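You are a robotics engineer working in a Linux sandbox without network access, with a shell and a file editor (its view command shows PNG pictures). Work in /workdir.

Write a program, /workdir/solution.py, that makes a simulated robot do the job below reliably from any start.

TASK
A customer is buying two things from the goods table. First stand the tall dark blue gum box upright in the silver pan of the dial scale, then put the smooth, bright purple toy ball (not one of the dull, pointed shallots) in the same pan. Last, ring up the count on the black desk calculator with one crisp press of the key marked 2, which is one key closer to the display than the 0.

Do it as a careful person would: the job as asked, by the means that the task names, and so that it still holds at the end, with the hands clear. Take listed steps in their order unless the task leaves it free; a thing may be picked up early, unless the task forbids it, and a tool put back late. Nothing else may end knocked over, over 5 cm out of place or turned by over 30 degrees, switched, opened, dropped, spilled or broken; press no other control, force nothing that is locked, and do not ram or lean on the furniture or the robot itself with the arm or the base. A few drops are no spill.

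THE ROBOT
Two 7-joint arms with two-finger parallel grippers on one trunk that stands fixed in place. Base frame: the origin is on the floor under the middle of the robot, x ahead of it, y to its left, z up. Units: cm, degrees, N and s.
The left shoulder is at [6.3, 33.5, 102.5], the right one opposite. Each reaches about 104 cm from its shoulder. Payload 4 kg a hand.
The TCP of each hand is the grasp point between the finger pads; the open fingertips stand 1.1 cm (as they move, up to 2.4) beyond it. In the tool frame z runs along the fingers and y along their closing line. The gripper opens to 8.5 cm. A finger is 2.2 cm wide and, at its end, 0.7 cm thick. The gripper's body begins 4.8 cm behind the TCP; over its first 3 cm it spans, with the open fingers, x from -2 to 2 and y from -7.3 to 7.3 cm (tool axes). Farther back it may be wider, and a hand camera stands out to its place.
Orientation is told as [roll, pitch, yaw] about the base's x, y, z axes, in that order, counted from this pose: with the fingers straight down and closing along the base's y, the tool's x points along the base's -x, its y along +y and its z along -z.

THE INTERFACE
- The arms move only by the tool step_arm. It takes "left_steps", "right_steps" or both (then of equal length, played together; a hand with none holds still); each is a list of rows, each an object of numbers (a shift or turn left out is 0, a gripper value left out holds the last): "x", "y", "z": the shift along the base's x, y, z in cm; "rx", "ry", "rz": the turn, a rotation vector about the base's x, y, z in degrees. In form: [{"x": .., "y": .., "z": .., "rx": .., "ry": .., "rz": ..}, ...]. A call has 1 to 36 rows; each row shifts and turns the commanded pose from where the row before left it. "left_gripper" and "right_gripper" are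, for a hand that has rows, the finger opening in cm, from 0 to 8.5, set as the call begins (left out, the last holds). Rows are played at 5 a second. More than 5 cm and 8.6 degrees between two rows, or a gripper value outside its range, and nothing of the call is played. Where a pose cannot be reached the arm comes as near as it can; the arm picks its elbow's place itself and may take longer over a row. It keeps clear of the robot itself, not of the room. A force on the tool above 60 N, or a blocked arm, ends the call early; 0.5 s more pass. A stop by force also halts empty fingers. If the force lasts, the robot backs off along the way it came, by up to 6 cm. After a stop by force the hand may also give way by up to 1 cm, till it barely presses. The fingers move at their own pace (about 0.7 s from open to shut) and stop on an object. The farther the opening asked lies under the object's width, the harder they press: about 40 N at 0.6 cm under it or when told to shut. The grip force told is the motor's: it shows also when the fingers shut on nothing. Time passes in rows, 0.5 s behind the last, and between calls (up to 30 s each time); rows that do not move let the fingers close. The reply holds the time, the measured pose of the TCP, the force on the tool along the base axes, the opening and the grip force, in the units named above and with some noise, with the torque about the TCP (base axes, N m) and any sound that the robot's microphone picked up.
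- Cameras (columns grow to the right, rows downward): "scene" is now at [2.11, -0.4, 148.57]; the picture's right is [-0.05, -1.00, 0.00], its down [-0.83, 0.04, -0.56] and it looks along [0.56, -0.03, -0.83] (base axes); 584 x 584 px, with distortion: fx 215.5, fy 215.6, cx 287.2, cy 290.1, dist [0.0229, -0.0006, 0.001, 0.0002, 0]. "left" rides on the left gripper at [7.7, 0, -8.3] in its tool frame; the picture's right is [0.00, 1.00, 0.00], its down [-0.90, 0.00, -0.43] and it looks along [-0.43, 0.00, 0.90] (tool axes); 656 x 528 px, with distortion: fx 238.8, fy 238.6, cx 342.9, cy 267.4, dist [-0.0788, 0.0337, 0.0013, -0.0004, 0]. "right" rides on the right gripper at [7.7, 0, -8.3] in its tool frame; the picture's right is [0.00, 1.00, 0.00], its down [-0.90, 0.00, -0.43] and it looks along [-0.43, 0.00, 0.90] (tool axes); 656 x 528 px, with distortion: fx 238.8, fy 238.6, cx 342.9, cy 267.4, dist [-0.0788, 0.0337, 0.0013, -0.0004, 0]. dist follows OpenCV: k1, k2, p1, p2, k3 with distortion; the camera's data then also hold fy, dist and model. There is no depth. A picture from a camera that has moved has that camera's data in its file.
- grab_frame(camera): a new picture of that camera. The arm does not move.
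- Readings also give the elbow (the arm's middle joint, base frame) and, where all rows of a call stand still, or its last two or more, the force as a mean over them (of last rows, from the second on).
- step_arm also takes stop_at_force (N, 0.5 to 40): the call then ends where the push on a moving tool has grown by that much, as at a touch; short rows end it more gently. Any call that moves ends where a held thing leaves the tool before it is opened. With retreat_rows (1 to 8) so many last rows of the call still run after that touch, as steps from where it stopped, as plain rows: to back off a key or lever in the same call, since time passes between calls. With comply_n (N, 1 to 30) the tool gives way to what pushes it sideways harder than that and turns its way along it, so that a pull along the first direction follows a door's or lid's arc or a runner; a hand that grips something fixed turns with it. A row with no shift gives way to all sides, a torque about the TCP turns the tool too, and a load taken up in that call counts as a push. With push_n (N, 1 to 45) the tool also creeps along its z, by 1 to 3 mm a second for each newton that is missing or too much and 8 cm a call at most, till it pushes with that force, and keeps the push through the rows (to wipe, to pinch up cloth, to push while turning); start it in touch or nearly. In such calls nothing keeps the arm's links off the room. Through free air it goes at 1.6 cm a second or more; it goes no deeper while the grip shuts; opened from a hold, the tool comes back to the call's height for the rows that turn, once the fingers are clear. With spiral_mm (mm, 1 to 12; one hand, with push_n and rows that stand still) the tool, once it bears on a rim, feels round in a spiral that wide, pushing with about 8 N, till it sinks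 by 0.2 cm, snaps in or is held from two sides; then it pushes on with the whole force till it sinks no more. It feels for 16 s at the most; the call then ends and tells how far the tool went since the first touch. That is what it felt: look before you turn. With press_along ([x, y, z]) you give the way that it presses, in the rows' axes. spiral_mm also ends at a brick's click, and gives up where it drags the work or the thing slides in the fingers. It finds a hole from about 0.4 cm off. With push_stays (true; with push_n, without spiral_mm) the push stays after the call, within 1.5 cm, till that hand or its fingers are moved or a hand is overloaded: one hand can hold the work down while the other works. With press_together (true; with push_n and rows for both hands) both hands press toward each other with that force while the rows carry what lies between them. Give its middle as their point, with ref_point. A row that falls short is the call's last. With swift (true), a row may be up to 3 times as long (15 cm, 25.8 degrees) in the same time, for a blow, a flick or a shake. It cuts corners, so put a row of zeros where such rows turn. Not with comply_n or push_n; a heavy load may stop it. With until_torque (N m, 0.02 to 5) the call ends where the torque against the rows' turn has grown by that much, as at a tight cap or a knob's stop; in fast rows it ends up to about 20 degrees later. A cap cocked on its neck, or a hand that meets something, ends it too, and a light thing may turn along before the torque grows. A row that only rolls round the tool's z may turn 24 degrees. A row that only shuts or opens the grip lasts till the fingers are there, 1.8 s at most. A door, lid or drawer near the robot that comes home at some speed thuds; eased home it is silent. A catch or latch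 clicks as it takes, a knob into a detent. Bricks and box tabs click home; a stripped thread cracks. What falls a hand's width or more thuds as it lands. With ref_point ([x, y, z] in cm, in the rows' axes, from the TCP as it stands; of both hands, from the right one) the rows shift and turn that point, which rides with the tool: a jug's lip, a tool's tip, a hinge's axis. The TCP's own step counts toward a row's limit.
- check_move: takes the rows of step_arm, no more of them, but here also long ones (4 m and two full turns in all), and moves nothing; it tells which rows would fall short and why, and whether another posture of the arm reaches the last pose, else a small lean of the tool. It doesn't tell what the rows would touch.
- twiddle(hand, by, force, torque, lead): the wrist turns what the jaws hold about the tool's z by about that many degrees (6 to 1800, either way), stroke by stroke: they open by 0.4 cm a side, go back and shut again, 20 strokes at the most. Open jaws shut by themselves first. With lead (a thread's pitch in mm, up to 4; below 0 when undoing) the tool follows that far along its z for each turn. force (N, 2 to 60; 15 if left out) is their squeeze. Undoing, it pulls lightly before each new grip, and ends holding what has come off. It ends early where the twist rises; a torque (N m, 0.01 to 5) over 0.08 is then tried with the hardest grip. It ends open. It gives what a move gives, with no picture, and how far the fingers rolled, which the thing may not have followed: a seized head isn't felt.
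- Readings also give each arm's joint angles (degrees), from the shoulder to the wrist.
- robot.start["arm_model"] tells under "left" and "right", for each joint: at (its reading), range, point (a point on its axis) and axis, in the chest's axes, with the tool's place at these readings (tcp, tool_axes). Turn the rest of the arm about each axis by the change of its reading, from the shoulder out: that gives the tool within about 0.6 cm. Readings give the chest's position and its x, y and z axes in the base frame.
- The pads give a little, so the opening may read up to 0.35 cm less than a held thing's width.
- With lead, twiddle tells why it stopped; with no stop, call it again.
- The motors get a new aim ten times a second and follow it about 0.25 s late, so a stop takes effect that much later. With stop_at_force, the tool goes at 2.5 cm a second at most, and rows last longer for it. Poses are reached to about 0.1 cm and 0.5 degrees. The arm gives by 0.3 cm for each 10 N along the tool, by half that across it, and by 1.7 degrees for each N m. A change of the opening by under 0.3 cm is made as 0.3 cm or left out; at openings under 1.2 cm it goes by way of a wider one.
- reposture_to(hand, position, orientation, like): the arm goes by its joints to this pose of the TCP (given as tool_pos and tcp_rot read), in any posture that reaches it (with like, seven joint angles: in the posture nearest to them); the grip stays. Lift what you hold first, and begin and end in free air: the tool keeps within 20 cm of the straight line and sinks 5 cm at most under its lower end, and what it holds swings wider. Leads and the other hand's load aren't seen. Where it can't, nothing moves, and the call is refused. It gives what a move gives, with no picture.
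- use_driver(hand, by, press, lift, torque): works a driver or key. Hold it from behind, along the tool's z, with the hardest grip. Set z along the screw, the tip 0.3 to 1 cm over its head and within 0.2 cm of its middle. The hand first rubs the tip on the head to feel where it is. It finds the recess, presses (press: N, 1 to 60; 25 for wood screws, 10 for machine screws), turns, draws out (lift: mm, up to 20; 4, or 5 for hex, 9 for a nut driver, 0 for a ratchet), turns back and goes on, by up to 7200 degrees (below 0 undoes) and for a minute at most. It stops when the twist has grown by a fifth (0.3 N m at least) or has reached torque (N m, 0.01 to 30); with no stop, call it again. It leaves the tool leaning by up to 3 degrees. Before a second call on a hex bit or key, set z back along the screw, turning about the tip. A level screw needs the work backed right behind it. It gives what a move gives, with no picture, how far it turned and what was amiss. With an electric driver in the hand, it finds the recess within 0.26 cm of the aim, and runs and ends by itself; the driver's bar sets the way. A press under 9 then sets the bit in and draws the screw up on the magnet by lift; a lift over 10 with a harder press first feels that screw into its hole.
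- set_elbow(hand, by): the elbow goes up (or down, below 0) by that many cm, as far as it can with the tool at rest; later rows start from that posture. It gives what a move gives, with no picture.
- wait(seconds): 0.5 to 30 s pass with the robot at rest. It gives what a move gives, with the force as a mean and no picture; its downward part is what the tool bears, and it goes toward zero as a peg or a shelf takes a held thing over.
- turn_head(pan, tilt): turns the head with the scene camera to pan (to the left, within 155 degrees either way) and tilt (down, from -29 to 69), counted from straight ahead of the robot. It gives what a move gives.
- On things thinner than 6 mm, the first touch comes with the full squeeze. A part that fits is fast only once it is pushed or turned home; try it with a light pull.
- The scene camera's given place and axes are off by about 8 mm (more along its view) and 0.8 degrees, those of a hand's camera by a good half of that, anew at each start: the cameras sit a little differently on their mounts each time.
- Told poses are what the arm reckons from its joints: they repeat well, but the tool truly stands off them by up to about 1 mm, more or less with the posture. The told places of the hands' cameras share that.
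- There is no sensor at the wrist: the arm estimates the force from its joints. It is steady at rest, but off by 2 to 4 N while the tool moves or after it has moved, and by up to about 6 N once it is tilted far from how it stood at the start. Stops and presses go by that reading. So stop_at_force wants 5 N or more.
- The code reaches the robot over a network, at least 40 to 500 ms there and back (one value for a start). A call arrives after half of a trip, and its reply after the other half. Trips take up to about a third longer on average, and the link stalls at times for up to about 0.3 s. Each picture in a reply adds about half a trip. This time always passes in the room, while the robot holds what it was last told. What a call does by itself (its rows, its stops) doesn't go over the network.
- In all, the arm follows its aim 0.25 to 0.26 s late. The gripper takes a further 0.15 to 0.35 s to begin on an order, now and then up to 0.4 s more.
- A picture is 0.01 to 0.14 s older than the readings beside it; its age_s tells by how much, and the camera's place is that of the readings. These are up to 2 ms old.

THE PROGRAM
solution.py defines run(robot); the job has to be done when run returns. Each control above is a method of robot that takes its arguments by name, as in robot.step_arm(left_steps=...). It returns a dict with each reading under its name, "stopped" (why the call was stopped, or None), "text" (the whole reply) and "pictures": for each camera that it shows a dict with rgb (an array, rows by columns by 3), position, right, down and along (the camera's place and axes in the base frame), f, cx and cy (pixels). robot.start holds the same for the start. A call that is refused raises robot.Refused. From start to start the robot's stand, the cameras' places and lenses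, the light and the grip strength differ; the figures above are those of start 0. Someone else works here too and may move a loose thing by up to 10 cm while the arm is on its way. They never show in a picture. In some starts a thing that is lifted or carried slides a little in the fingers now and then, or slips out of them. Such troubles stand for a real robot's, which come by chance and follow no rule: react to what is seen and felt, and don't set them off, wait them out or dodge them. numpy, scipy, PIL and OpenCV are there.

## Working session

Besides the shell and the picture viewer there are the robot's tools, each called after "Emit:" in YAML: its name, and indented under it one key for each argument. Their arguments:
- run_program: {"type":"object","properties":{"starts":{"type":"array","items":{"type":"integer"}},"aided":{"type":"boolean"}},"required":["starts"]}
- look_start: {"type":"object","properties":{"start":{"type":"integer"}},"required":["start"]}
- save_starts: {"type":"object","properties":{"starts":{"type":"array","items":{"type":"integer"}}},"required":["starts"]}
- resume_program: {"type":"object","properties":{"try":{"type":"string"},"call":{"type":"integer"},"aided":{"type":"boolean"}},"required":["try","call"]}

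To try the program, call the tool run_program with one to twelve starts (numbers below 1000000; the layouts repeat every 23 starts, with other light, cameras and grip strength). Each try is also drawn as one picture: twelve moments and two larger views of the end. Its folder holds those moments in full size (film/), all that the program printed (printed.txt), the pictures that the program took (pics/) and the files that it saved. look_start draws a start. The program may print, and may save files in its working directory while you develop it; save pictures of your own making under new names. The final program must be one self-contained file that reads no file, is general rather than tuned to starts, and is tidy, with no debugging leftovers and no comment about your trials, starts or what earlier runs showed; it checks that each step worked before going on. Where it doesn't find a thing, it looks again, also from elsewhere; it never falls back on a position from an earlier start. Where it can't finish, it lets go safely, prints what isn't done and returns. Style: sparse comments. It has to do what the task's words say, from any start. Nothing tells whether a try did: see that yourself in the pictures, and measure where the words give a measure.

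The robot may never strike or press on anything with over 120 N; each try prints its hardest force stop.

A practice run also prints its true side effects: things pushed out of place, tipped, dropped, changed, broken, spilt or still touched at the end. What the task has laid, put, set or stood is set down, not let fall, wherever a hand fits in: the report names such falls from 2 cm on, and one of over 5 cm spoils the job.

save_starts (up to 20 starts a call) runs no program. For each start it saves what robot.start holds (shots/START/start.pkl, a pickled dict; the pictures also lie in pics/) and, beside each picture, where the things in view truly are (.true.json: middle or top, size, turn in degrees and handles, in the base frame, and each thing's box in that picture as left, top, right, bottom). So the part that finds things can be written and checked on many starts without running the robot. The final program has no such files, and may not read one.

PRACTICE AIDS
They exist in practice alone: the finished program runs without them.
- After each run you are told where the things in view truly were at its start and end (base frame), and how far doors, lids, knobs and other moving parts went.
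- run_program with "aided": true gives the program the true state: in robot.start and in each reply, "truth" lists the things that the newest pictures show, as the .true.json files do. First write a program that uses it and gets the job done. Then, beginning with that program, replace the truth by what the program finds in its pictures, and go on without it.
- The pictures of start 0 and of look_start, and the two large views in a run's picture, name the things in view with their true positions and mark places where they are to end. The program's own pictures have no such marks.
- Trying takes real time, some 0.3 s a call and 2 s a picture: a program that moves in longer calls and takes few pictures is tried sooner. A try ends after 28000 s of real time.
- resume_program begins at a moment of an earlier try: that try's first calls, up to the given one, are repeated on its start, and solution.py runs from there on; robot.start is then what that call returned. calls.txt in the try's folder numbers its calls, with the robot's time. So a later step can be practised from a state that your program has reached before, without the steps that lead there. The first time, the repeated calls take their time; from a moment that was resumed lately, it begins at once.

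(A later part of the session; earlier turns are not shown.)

```bash
cd /workdir && cat src/p3.py src/p4.py
```

```text
# ---------------------------------------------------------------- planning

class Reach(NamedTuple):
    """A working pose of a hand, and the straight shift that leads out of it."""
    hand: str
    pose: Pose
    way_out: np.ndarray
    cost: float

    def standoff(self, share=1.0):
        return self.pose.shifted(share * self.way_out)

    def moved(self, motion):
        return self._replace(pose=motion.then(self.pose), way_out=motion.axes @ self.way_out)


def wrist_span(hand, poses):
    return np.linalg.norm(poses.backed(WRIST_LENGTH).place - SHOULDERS[hand], axis=-1)


def overreach(hand, poses):
    """How far the wrist lies outside the arm's easy range."""
    span = wrist_span(hand, poses)
    return np.abs(span - np.clip(span, *EASY_SPANS))


def other(hand):
    return HANDS[1 - HANDS.index(hand)]


def loaded_spheres(thing, grip, opening):
    """The hand with a thing in it; `grip` is the thing's pose in the tool frame."""
    load = np.column_stack([grip.points(thing.body), np.full(len(thing.body), thing.padding)])
    return np.vstack([hand_spheres(opening), load])


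class Obstacles:
    """Cloud points, taken as solid down to a level, and shapes that know their own distance."""
    climbs = np.vstack([UP] + [np.cos(slant) * UP + np.sin(slant) * heading(np.arange(0, 360, 30))
                               for slant in np.radians((20, 45, 70))])

    def __init__(self, cloud, level, shapes):
        cloud = cloud[cloud[:, 2] > level]
        cloud = cloud[cKDTree(cloud).query_ball_point(cloud, 1.0, return_length=True) >= 7]
        tops = thinned(cloud[np.argsort(-cloud[:, 2])], (0.4, 0.4, 1000))
        drops = np.arange(0, WORK_HEIGHTS[-1] - WORK_HEIGHTS[0], 0.6)
        self.tree = cKDTree(np.vstack([tops[tops[:, 2] - drop > level] - drop * UP for drop in drops]) + 0.4 * UP)
        self.shapes = shapes

    def gaps(self, poses, spheres):
        points = poses.points(spheres[:, :3])
        distances = [np.minimum(self.tree.query(points, distance_upper_bound=15)[0], 15)]
        return np.min(distances + [shape.distance(points) for shape in self.shapes], axis=0) - spheres[:, 3]

    def ranked(self, reaches, spheres, count, least_gap=-0.6):
        """Those that have room and lie in the arm's range, the best first, and up to `count` for each hand."""
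        reaches = list(reaches)
        poses, ways = batch([reach.pose for reach in reaches]), np.array([reach.way_out for reach in reaches])
        gaps = np.min([self.gaps(poses.shifted(share * ways), spheres) for share in (0, 0.2, 0.4, 0.7, 1)], axis=0)
        beyond = np.array([overreach(reach.hand, reach.pose) for reach in reaches])
        crowding = np.exp(-gaps / 0.6)
        costs = 2 * crowding.max(1) + 0.15 * crowding.sum(1) + beyond + [reach.cost for reach in reaches]
        chosen = []
        for k in np.argsort(costs):
            wanted = sum(reach.hand == reaches[k].hand for reach in chosen) < count
            if wanted and gaps[k].min() > least_gap and beyond[k] < 2.5:
                chosen.append(reaches[k])
        return chosen

    def route(self, hand, start, goal, spheres, room=2.5, margin=3.0):
        """Both ends climb out of the clutter until a straight way joins them. Gives the way out and the way in."""
        ends = [start], [goal]
        share = np.linspace(0, 1, 25)[:, None]
        for _ in range(70):
            shift, spin = difference(ends[0][-1], ends[1][-1])
            line = Pose(ends[0][-1].place + share * shift, turn(share * spin) @ ends[0][-1].axes)
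            gaps = np.minimum(self.gaps(line, spheres).min(1), wrist_span(hand, line) - FOLDED_SPAN)
            if gaps.min() >= margin:
                return ends[0][1:], ends[1][::-1]
            cramped = gaps[[0, -1]] < margin
            end = ends[cramped.argmax() if cramped.any() else int(shift[2] < 0)]
            steps = end[-1].shifted(1.5 * self.climbs)
            up_and_back = np.r_[-0.25 * steps.axes[:2, 2], 0.8]
            merit = np.minimum(self.gaps(steps, spheres).min(1), room) + self.climbs @ up_and_back
            end.append(Pose(steps.place[np.argmax(merit - overreach(hand, steps))], steps.axes))
        raise Setback(f"there is no free way for the {hand} hand")


def azimuths(hand, place, step):
    """Directions in which this hand can lean toward a place, each with its turn from the easiest."""
    easiest = azimuth_of(place - SHOULDERS[hand])
    return [(easiest + off, abs(off)) for off in np.arange(-72, 73, step)]


def box_grasps(box):
    """Across the narrow side and well below the top, as far on as the knuckles allow."""
    for hand, side, tilt, below, back in product(HANDS, (1, -1), (56, 62, 68), (5.5, 4.0, 2.5), (1.0, 2.5, 4.0)):
        ahead = side * box.pose.axes[:, 0]
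        if ahead @ unit(box.pose.place - SHOULDERS[hand]) > 0:
            bite = 2.3 * np.sin(np.radians(tilt)) - 1.95 * np.cos(np.radians(tilt))
            place = box.pose.place + (BOX_HALF[2] - below) * UP + (bite - BOX_HALF[0]) * ahead
            yield Reach(hand, Pose(place, leaning(azimuth_of(ahead), tilt)), (below + 3) * UP - back * ahead,
                        0.03 * abs(tilt - 63) - 0.4 * below - 0.05 * back)


def ball_views(ball, distance):
    for hand, tilt in product(HANDS, range(10, 51, 10)):
        for azimuth, off in azimuths(hand, ball.pose.place, 12):
            pose = Pose(ball.pose.place, leaning(azimuth, tilt)).backed(distance)
            yield Reach(hand, pose, 4 * UP, 0.002 * off + 0.01 * tilt)


def ball_grasps(ball):
    """Near the fingertips, and a little off the pads' middle if that gives more room."""
    for hand, tilt in product(HANDS, range(8, 45, 4)):
        for azimuth, off in azimuths(hand, ball.pose.place, 4):
            axes = leaning(azimuth, tilt)
            for aside, steepness in product((0, 0.35), (0, 1)):
                pose = Pose(ball.pose.place + axes @ (aside, 0, -1.2), axes)
                yield Reach(hand, pose, 6 * unit(steepness * UP - axes[:, 2]), 0.002 * off + 0.01 * tilt + aside / 2)


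def box_places(hand, grip, pan, box, ball):
    """In the pan's middle, but for a little room on the ball's side."""
    for spin in range(-40, 41, 10):
        axes = turn((azimuth_of(box.pose.axes[:, 0]) + spin) * UP)
        aside = -0.7 * axes[:, 1] * np.sign(axes[:, 1] @ (ball.pose.place - pan.pose.place))
        pose = Pose(pan.floor() + BOX_HALF[2] * UP + aside, axes).then(grip.inverse())
        yield Reach(hand, pose, 4 * UP, 0.02 * abs(spin))


def ball_places(hand, grip, pan):
    for (azimuth, off), slant, share, tilt in product(azimuths(hand, pan.floor(), 8), (-20, 0, 20),
                                                      (0.3, 0.35, 0.4, 0.45, 0.5), range(28, 53, 4)):
        place = pan.floor() + BALL_RADIUS * UP - share * pan.radius * heading(azimuth + slant)
        axes = leaning(azimuth, tilt)
        yield Reach(hand, Pose(place - axes @ grip.place, axes), 4 * UP, 0.003 * (off + abs(slant)))


def key_touches(keypad):
    """The shut fingers' lower edge on the middle of the key."""
    edge = np.array([-1.1, 0, fingertip_reach(0)])
    for hand, tilt in product(HANDS, (28, 32, 36, 40, 44)):
        for azimuth, off in azimuths(hand, keypad.pose.place, 8):
            axes = leaning(azimuth, tilt)
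            place = keypad.pose.place + KEY_CROWN * UP - axes @ edge
            yield Reach(hand, Pose(place, axes), -8 * axes[:, 2], 0.004 * off + 0.01 * abs(tilt - 34))


# ---------------------------------------------------------------- arms

def rows_to(start, way, step, spin_step):
    rows = []
    for goal in way:
        shift, spin = difference(start, goal)
        count = max(1, int(np.ceil(max(np.linalg.norm(shift) / step, np.linalg.norm(spin) / spin_step) - 0.01)))
        rows += [dict(zip(("x", "y", "z", "rx", "ry", "rz"), (np.r_[shift, spin] / count).tolist()))] * count
        start = goal
    return rows


class Arms:
    def __init__(self, robot):
        self.robot, self.readings = robot, robot.start
        self.calibration = {}

    def tool(self, hand):
        axes = Rotation.from_euler("xyz", self.readings[hand + "_tcp_rot"], degrees=True).as_matrix() @ TOOL_DOWN
        return Pose(np.array(self.readings[hand + "_tool_pos"], float), axes)

    def opening(self, hand):
        return float(np.clip(self.readings[hand + "_grip_width"], 0, WIDE_OPEN))

    def look(self, hand, reply=None):
        picture = (reply or self.robot.grab_frame(camera=hand))["pictures"][hand]
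        return View(hand, picture, self.tool(hand), self.opening(hand), *self.calibration.get(hand, ()))

    def play(self, hand, rows, **options):
        self.readings = self.robot.step_arm(**{hand + "_steps": rows}, **options)
        return self.readings["stopped"]

    def set_opening(self, hand, opening):
        self.play(hand, [{"z": 0.0}] * 3, **{hand + "_gripper": float(opening)})

    def unwind(self, hand, pose):
        """By the joints to this pose, with the elbow out. It needs free air."""
        twist = np.abs(np.subtract(self.readings[hand + "_joint angles"], ELBOW_OUT)).max()
        if twist > 30 or not self.is_at(hand, pose):
            angles = Rotation.from_matrix(pose.axes @ TOOL_DOWN).as_euler("xyz", degrees=True)
            with suppress(self.robot.Refused):
                self.readings = self.robot.reposture_to(hand=hand, position=pose.place.tolist(),
                                                        orientation=angles.tolist(), like=ELBOW_OUT)

    def is_at(self, hand, pose):
        shift, spin = difference(self.tool(hand), pose)
        return np.linalg.norm(shift) < 1 and np.linalg.norm(spin) < 4

    def reaches(self, hand, way):
        way = way[::-1][::len(way) // 36 + 1][::-1]
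        reply = self.robot.check_move(**{hand + "_steps": rows_to(self.tool(hand), way, 400, 180)})
        return "fall short" not in reply["text"]

    def move(self, hand, way, step=4.0, feel=None):
        """False if the tool felt a touch of `feel` newtons or lost its load on the way."""
        rows = rows_to(self.tool(hand), way, step, min(7.5, 3 * step + 1))
        for first in range(0, len(rows), 36):
            stopped = self.play(hand, rows[first:first + 36], **({"stop_at_force": feel} if feel else {}))
            if stopped and (feel or "left the tool" in stopped):
                return False
            if stopped:
                raise Setback(f"the {hand} arm was {stopped}")
        if way and not self.is_at(hand, way[-1]):
            raise Setback(f"the {hand} arm did not reach its pose")
        return True


# ---------------------------------------------------------------- the job

@dataclass
class Load:
    hand: str
    thing: Thing
    source: Pose
    grip: Pose  # the thing's pose in the tool frame

    def tool_for(self, pose, rise=0.0):
        return pose.then(self.grip.inverse()).shifted(rise * UP)


class Job:
    def __init__(self, robot):
        self.arms = Arms(robot)
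        self.pan, self.box, self.ball, self.keypad = Pan(), Box(), Ball(), Keypad()
        self.cloud, self.table = np.zeros((0, 3)), WORK_HEIGHTS[0]
        self.shifts = cycle(SURVEY_SHIFTS)
        self.load = None

    def obstacles(self, but=None, level=None):
        shapes = [thing for thing in (self.pan, self.box, self.ball) if thing.pose and thing is not but]
        return Obstacles(self.cloud, level or self.table + 0.7, shapes)

    def way_to(self, hand, goal):
        out, into = self.obstacles().route(hand, self.arms.tool(hand), goal, hand_spheres(self.arms.opening(hand)))
        return out + into

    def clearance(self, pose):
        return self.obstacles().gaps(pose, hand_spheres(WIDE_OPEN)).min()

    def in_free_air(self, pose):
        while self.clearance(pose) < 4:
            pose = pose.shifted(2 * UP)
        return pose

    def rest(self, hand):
        """Out of the way, with the camera on the pan once that is found."""
        pose = tool_pose(*RESTS[hand])
        if not self.pan.pose:
            self.arms.move(hand, [pose])
            return
        pose = self.in_free_air(Pose(pose.place, leaning(azimuth_of(self.pan.pose.place - pose.place), 62)))
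        if not self.arms.is_at(hand, pose):
            try:
                self.arms.move(hand, self.way_to(hand, pose))
            except Setback:
                if self.clearance(self.arms.tool(hand)) < 8:
                    raise
        self.arms.unwind(hand, pose)

    def survey(self, shift, views):
        for hand, viewpoints in VIEWPOINTS.items():
            self.rest(other(hand))
            self.arms.set_opening(hand, WIDE_OPEN)
            for viewpoint in viewpoints:
                way = self.way_to(hand, self.in_free_air(tool_pose(*viewpoint).shifted(shift)))
                if self.arms.reaches(hand, way):
                    self.arms.move(hand, way)
                    views.append(self.arms.look(hand))
        self.arms.calibration = self.arms.calibration or calibrate(views)
        views = [view for view in views if view.pose.place[2] > WORK_HEIGHTS[-1]]
        return Survey(views, point_cloud(views, WORK_HEIGHTS))

    def levels(self):
        return [thing.floor()[2] for thing in (self.keypad, self.pan) if thing.pose]

    def locate(self, things, views=()):
        """Surveys the table, again from elsewhere if need be, and maps it without the things of known shape."""
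        views = list(views)
        for shift in islice(self.shifts, len(SURVEY_SHIFTS)):
            survey = self.survey(np.array(shift), views)
            things = [thing for thing in things if not thing.find(survey, self.levels())]
            self.cloud = survey.cloud
            for thing in (self.pan, self.box, self.ball):
                if thing.pose and thing not in things:
                    self.cloud = self.cloud[~thing.covers(self.cloud)]
            if not things:
                return self.withdraw()
        raise Unfinished("cannot find the " + " or the ".join(thing.name for thing in things))

    def get_ready(self):
        views = [self.arms.look(hand, self.arms.readings) for hand in HANDS]
        for hand in HANDS:
            self.arms.move(hand, [tool_pose(*HALF_ROLLS[hand])])
            views.append(self.arms.look(hand))
        self.locate([self.keypad, self.pan, self.box, self.ball], views)
        self.table = self.box.pose.place[2] - self.box.height / 2

    def map_around_ball(self, distance=17):
        """Close views bring out the low, faint edges that the fingers have to pass."""
        sight = np.column_stack([np.linspace(CAMERA_PLACE, distance * UP, 16)[:-3], np.full(13, -1.5)])
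        reaches = self.obstacles(but=self.ball).ranked(ball_views(self.ball, distance),
                                                       np.vstack([hand_spheres(WIDE_OPEN), sight]), 60, 2.5)
        views = []
        for hand, pose, *_ in max(([reach for reach in reaches if reach.hand == hand] for hand in HANDS), key=len):
            spacing = [np.linalg.norm(pose.points(CAMERA_PLACE) - view.pose.place) for view in views]
            if len(views) < 5 and min(spacing, default=np.inf) > 4.2:
                way = self.way_to(hand, pose)
                if self.arms.reaches(hand, way):
                    self.arms.move(hand, way)
                    views.append(self.arms.look(hand))
        if len(views) >= 3:
            if not self.ball.follow(views, (0.4, 0.4, 0.4, 0, 0, 0)):
                raise Setback("the toy ball is no longer where it was")
            points = point_cloud(views, self.ball.pose.place[2] + np.arange(-15, 18, 0.25))
            self.cloud = np.vstack([self.cloud, points[(self.ball.distance(points) < 10) & ~self.ball.covers(points)]])

    def close_in(self, reach, thing):
        """Goes to the standoff, looking on the way, and gives the refined reach."""
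        self.arms.set_opening(reach.hand, thing.opening)
        planned, views = thing.pose, []
        way = self.way_to(reach.hand, reach.standoff())
        far = [pose for pose in way if apart(pose, way[-1]) > 7]
        for leg in filter(None, (far, way[len(far):])):
            self.arms.move(reach.hand, [thing.pose.then(planned.inverse()).then(pose) for pose in leg])
            views.append(self.arms.look(reach.hand))
            seen = thing.follow(views[-1:], np.multiply(thing.spread, (0.6, 0.6, 0, 0, 0, 0.4)))
            if not seen or apart(thing.pose, planned) > 1:
                raise Setback(f"the {thing.name} is no longer where it was")
        thing.follow(views, (0.15, 0.15, 0.3, 0, 0, thing.spread[5] / 8))
        return reach.moved(thing.pose.then(planned.inverse()))

    def plan_transfer(self, thing):
        """A grasp and a pose in the pan that have room and that the arm can join."""
        obstacles = self.obstacles(but=thing)
        grasps = box_grasps(thing) if thing is self.box else ball_grasps(thing)
        for grasp in obstacles.ranked(grasps, hand_spheres(thing.opening), 8):
            grip = grasp.pose.inverse().then(thing.pose)
            places = (box_places(grasp.hand, grip, self.pan, self.box, self.ball) if thing is self.box
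                      else ball_places(grasp.hand, grip, self.pan))
            for place in obstacles.ranked(places, loaded_spheres(thing, grip, thing.opening), 3):
                above = place.pose.shifted((self.pan.depth + 5) * UP)
                lifted = Pose(np.r_[grasp.pose.place[:2], above.place[2]], grasp.pose.axes)
                if self.arms.reaches(grasp.hand, [grasp.standoff(), grasp.pose, lifted, above, place.pose]):
                    return grasp, place.pose.then(grip)
        raise Setback(f"no hand has room and reach to bring the {thing.name} to the pan")

    def holds(self, hand, thing):
        return thing.width - SQUEEZE + 0.14 < self.arms.opening(hand) < thing.width + 0.4

    def pick(self, grasp, thing):
        hand = grasp.hand
        self.arms.move(hand, [grasp.standoff(0.9), grasp.pose], 0.5, feel=8)
        if apart(self.arms.tool(hand), grasp.pose) < 0.8:
            self.arms.set_opening(hand, thing.width - SQUEEZE)
        if not self.holds(hand, thing):
            self.arms.set_opening(hand, thing.opening)
            self.arms.move(hand, [grasp.standoff()], 1.2)
            raise Setback(f"the fingers did not get hold of the {thing.name}")
        self.load = Load(hand, thing, thing.pose, self.arms.tool(hand).inverse().then(thing.pose))

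    def let_go(self, pose):
        """`pose` is where the thing is expected to be from now on."""
        load, self.load = self.load, None
        load.thing.pose = pose
        self.arms.set_opening(load.hand, load.thing.opening)

    def feel_load(self):
        load = self.load
        if not self.holds(load.hand, load.thing):
            self.let_go(load.source)
            raise Setback(f"the {load.thing.name} slipped out of the fingers")

    def check_load(self):
        """The box may slide or swing in the fingers, so both cameras measure it anew."""
        self.feel_load()
        if self.load.thing is self.box:
            tool, views = self.arms.tool(self.load.hand), [self.arms.look(hand) for hand in HANDS]
            pose, rating = self.box.fit(views, tool.then(self.load.grip), (1, 0.1, 2, 0, 5, 0))
            if rating > 0.15:
                self.load.grip = tool.inverse().then(pose)

    def route_for_load(self, target, rise):
        load = self.load
        return self.obstacles(but=load.thing).route(
            load.hand, self.arms.tool(load.hand), load.tool_for(target, rise),
            loaded_spheres(load.thing, load.grip, load.thing.width), load.thing.room, 3.5)

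    def lift(self, target, rise):
        """The first few centimetres of the way show whether the grip holds."""
        load, grip = self.load, self.load.grip
        self.arms.move(load.hand, self.route_for_load(target, rise)[0][:5], 2.0)
        self.check_load()
        if apart(load.grip, grip) > 1.8:
            raise Setback(f"the {load.thing.name} slides in the fingers")

    def carry(self, target, rise):
        """Lifts the load clear, then brings it to `rise` above its target pose."""
        for lifting in (True, False):
            out, into = self.route_for_load(target, rise)
            self.arms.move(self.load.hand, out if lifting else out + into, 2.0)
            self.check_load()

    def set_down(self, target):
        """Lowers the load until it bears on its support."""
        load = self.load
        for _ in range(3):
            self.arms.move(load.hand, [load.tool_for(target, 2)], 0.5, feel=8)
            self.check_load()
            self.arms.move(load.hand, [load.tool_for(target, 1.2)], 0.4, feel=8)
            touched = not self.arms.move(load.hand, [load.tool_for(target, -2)], 0.12, feel=5)
            self.feel_load()
            if touched and self.arms.tool(load.hand).place[2] < load.tool_for(target, 1).place[2]:
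                return self.let_go(target)
        raise Setback(f"the {load.thing.name} does not come to rest")

    def pan_drift(self, hand):
        """How far the pan has been moved since it was last seen."""
        views, before = [self.arms.look(hand)], self.pan.pose
        stayed = self.pan.fit(views, before, (0.3, 0.3, 0, 0, 0, 0))[1]
        pose, moved = self.pan.fit(views, before, (5, 5, 0, 0, 0, 0))
        if moved > stayed + 0.08:
            self.pan.adopt(pose, moved)
        if max(stayed, moved) < self.pan.enough:
            raise Setback("the scale pan is no longer where it was")
        return self.pan.pose.place - before.place

    def in_pan(self, thing):
        offset = thing.pose.place - self.pan.floor() - thing.height / 2 * UP
        if thing is self.box:
            return np.hypot(*offset[:2]) < 0.35 * self.pan.radius and abs(offset[2]) < 1.5 and thing.tilt() < 10
        return np.hypot(*offset[:2]) < 0.8 * self.pan.radius and -2 < offset[2] < self.pan.depth

    def seen_in_pan(self, thing):
        views = [self.arms.look(hand) for hand in HANDS]
        if thing is self.box:
            return thing.follow(views, (1, 1, 0.3, 1.5, 1.5, 5), half_hidden=True) and self.in_pan(thing)
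        return any(thing.follow([view], (2, 2, 0, 0, 0, 0), half_hidden=True) and self.in_pan(thing) for view in views)

    def transfer(self, thing):
        if self.in_pan(thing):
            return
        if thing is self.ball:
            self.map_around_ball()
        grasp, target = self.plan_transfer(thing)
        hand, rise = grasp.hand, self.pan.depth + 4
        self.rest(other(hand))
        self.pick(self.close_in(grasp, thing), thing)
        self.lift(target, rise)
        self.carry(target, rise)
        drift = self.pan_drift(other(hand))
        if drift.any():
            self.carry(target.shifted(drift), rise)
        self.set_down(target.shifted(drift))
        self.arms.move(hand, [self.arms.tool(hand).backed(6)], 1.2)
        if not self.seen_in_pan(thing):
            raise Setback(f"the {thing.name} is not to be seen in the pan")
        self.rest(hand)

    def weigh_box(self):
        self.persist(lambda: self.transfer(self.box), [self.pan, self.box])

    def weigh_ball(self):
        self.persist(lambda: self.transfer(self.ball), [self.pan, self.ball])
        if not self.seen_in_pan(self.box):
            self.locate([self.box])
            if not self.in_pan(self.box):
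                raise Unfinished("the gum box no longer stands in the pan")

    def ring_up(self):
        self.tap(self.persist(self.aim_at_key, [self.keypad]))

    def aim_at_key(self):
        obstacles = self.obstacles(level=self.keypad.pose.place[2] + 1)
        for touch in obstacles.ranked(key_touches(self.keypad), hand_spheres(0), 8):
            if self.arms.reaches(touch.hand, [touch.standoff(), touch.pose.shifted(-1.5 * UP)]):
                return self.close_in(touch, self.keypad)
        raise Setback("no hand has room and reach for the key")

    def tap(self, touch):
        """Down and up in one stroke, since a held key repeats. It goes again only if nothing was entered."""
        hand = touch.hand
        before = self.keypad.display(self.arms.look(hand))
        for depth in KEY_DEPTHS:
            self.arms.move(hand, [touch.pose.shifted(1.5 * UP)], 1.5)
            down = rows_to(self.arms.tool(hand), [touch.pose.shifted(-depth * UP)], 0.4, 1)
            self.arms.play(hand, down + [{"z": 2.0}, {"z": 0.5}])
            clicks = self.arms.readings["text"].count("click")
            self.arms.move(hand, [touch.standoff()], 1.5)
            view, pressed = self.arms.look(hand), self.keypad.pose
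            if not self.keypad.follow([view], (0.2, 0.2, 0, 0, 0, 1)):
                raise Unfinished("the calculator moved during the key press")
            touch = touch.moved(self.keypad.pose.then(pressed.inverse()))
            shown = self.keypad.display(view)
            if shown == "2" or (clicks == 1 and not shown):
                return
            if clicks or not shown or shown != before:
                raise Unfinished(f"after {clicks} clicks the display seems to read '{shown}'")
        raise Unfinished("the key does not register")

    def persist(self, attempt, things):
        """After each setback, surveys the table for the things concerned and tries again."""
        for _ in range(RETRIES):
            try:
                return attempt()
            except Setback:
                self.withdraw()
                self.locate(things)
        return attempt()

    def put_back(self):
        """Returns the load to where it stood, or failing that sets it straight down."""
        load = self.load
        with suppress(Setback):
            if apart(self.arms.tool(load.hand), load.tool_for(load.source)) > 10:
                self.carry(load.source, 5)
            self.set_down(load.source)
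        if self.load:
            tool = self.arms.tool(load.hand)
            drop = tool.place[2] - load.tool_for(load.source, -3).place[2]
            if self.arms.move(load.hand, [tool.shifted(-drop * UP)], 0.3, feel=5):
                raise Unfinished(f"nothing bears the {load.thing.name}, so it stays in the hand")
            self.let_go(self.arms.tool(load.hand).then(load.grip))

    def withdraw(self):
        if self.load:
            self.put_back()
        for hand in HANDS:
            self.rest(hand)


def run(robot):
    job = Job(robot)
    steps = [("stand the gum box in the pan", job.weigh_box), ("put the toy ball in the pan", job.weigh_ball),
             ("press the 2 once", job.ring_up)]
    try:
        job.get_ready()
        while steps:
            steps[0][1]()
            steps.pop(0)
    except (Unfinished, robot.Refused) as trouble:
        print(f"Stopped: {trouble}. Not done: {'; '.join(name for name, _ in steps)}.")
    try:
        job.withdraw()
    except (Unfinished, robot.Refused) as trouble:
        print(f"The hands could not withdraw: {trouble}.")
```

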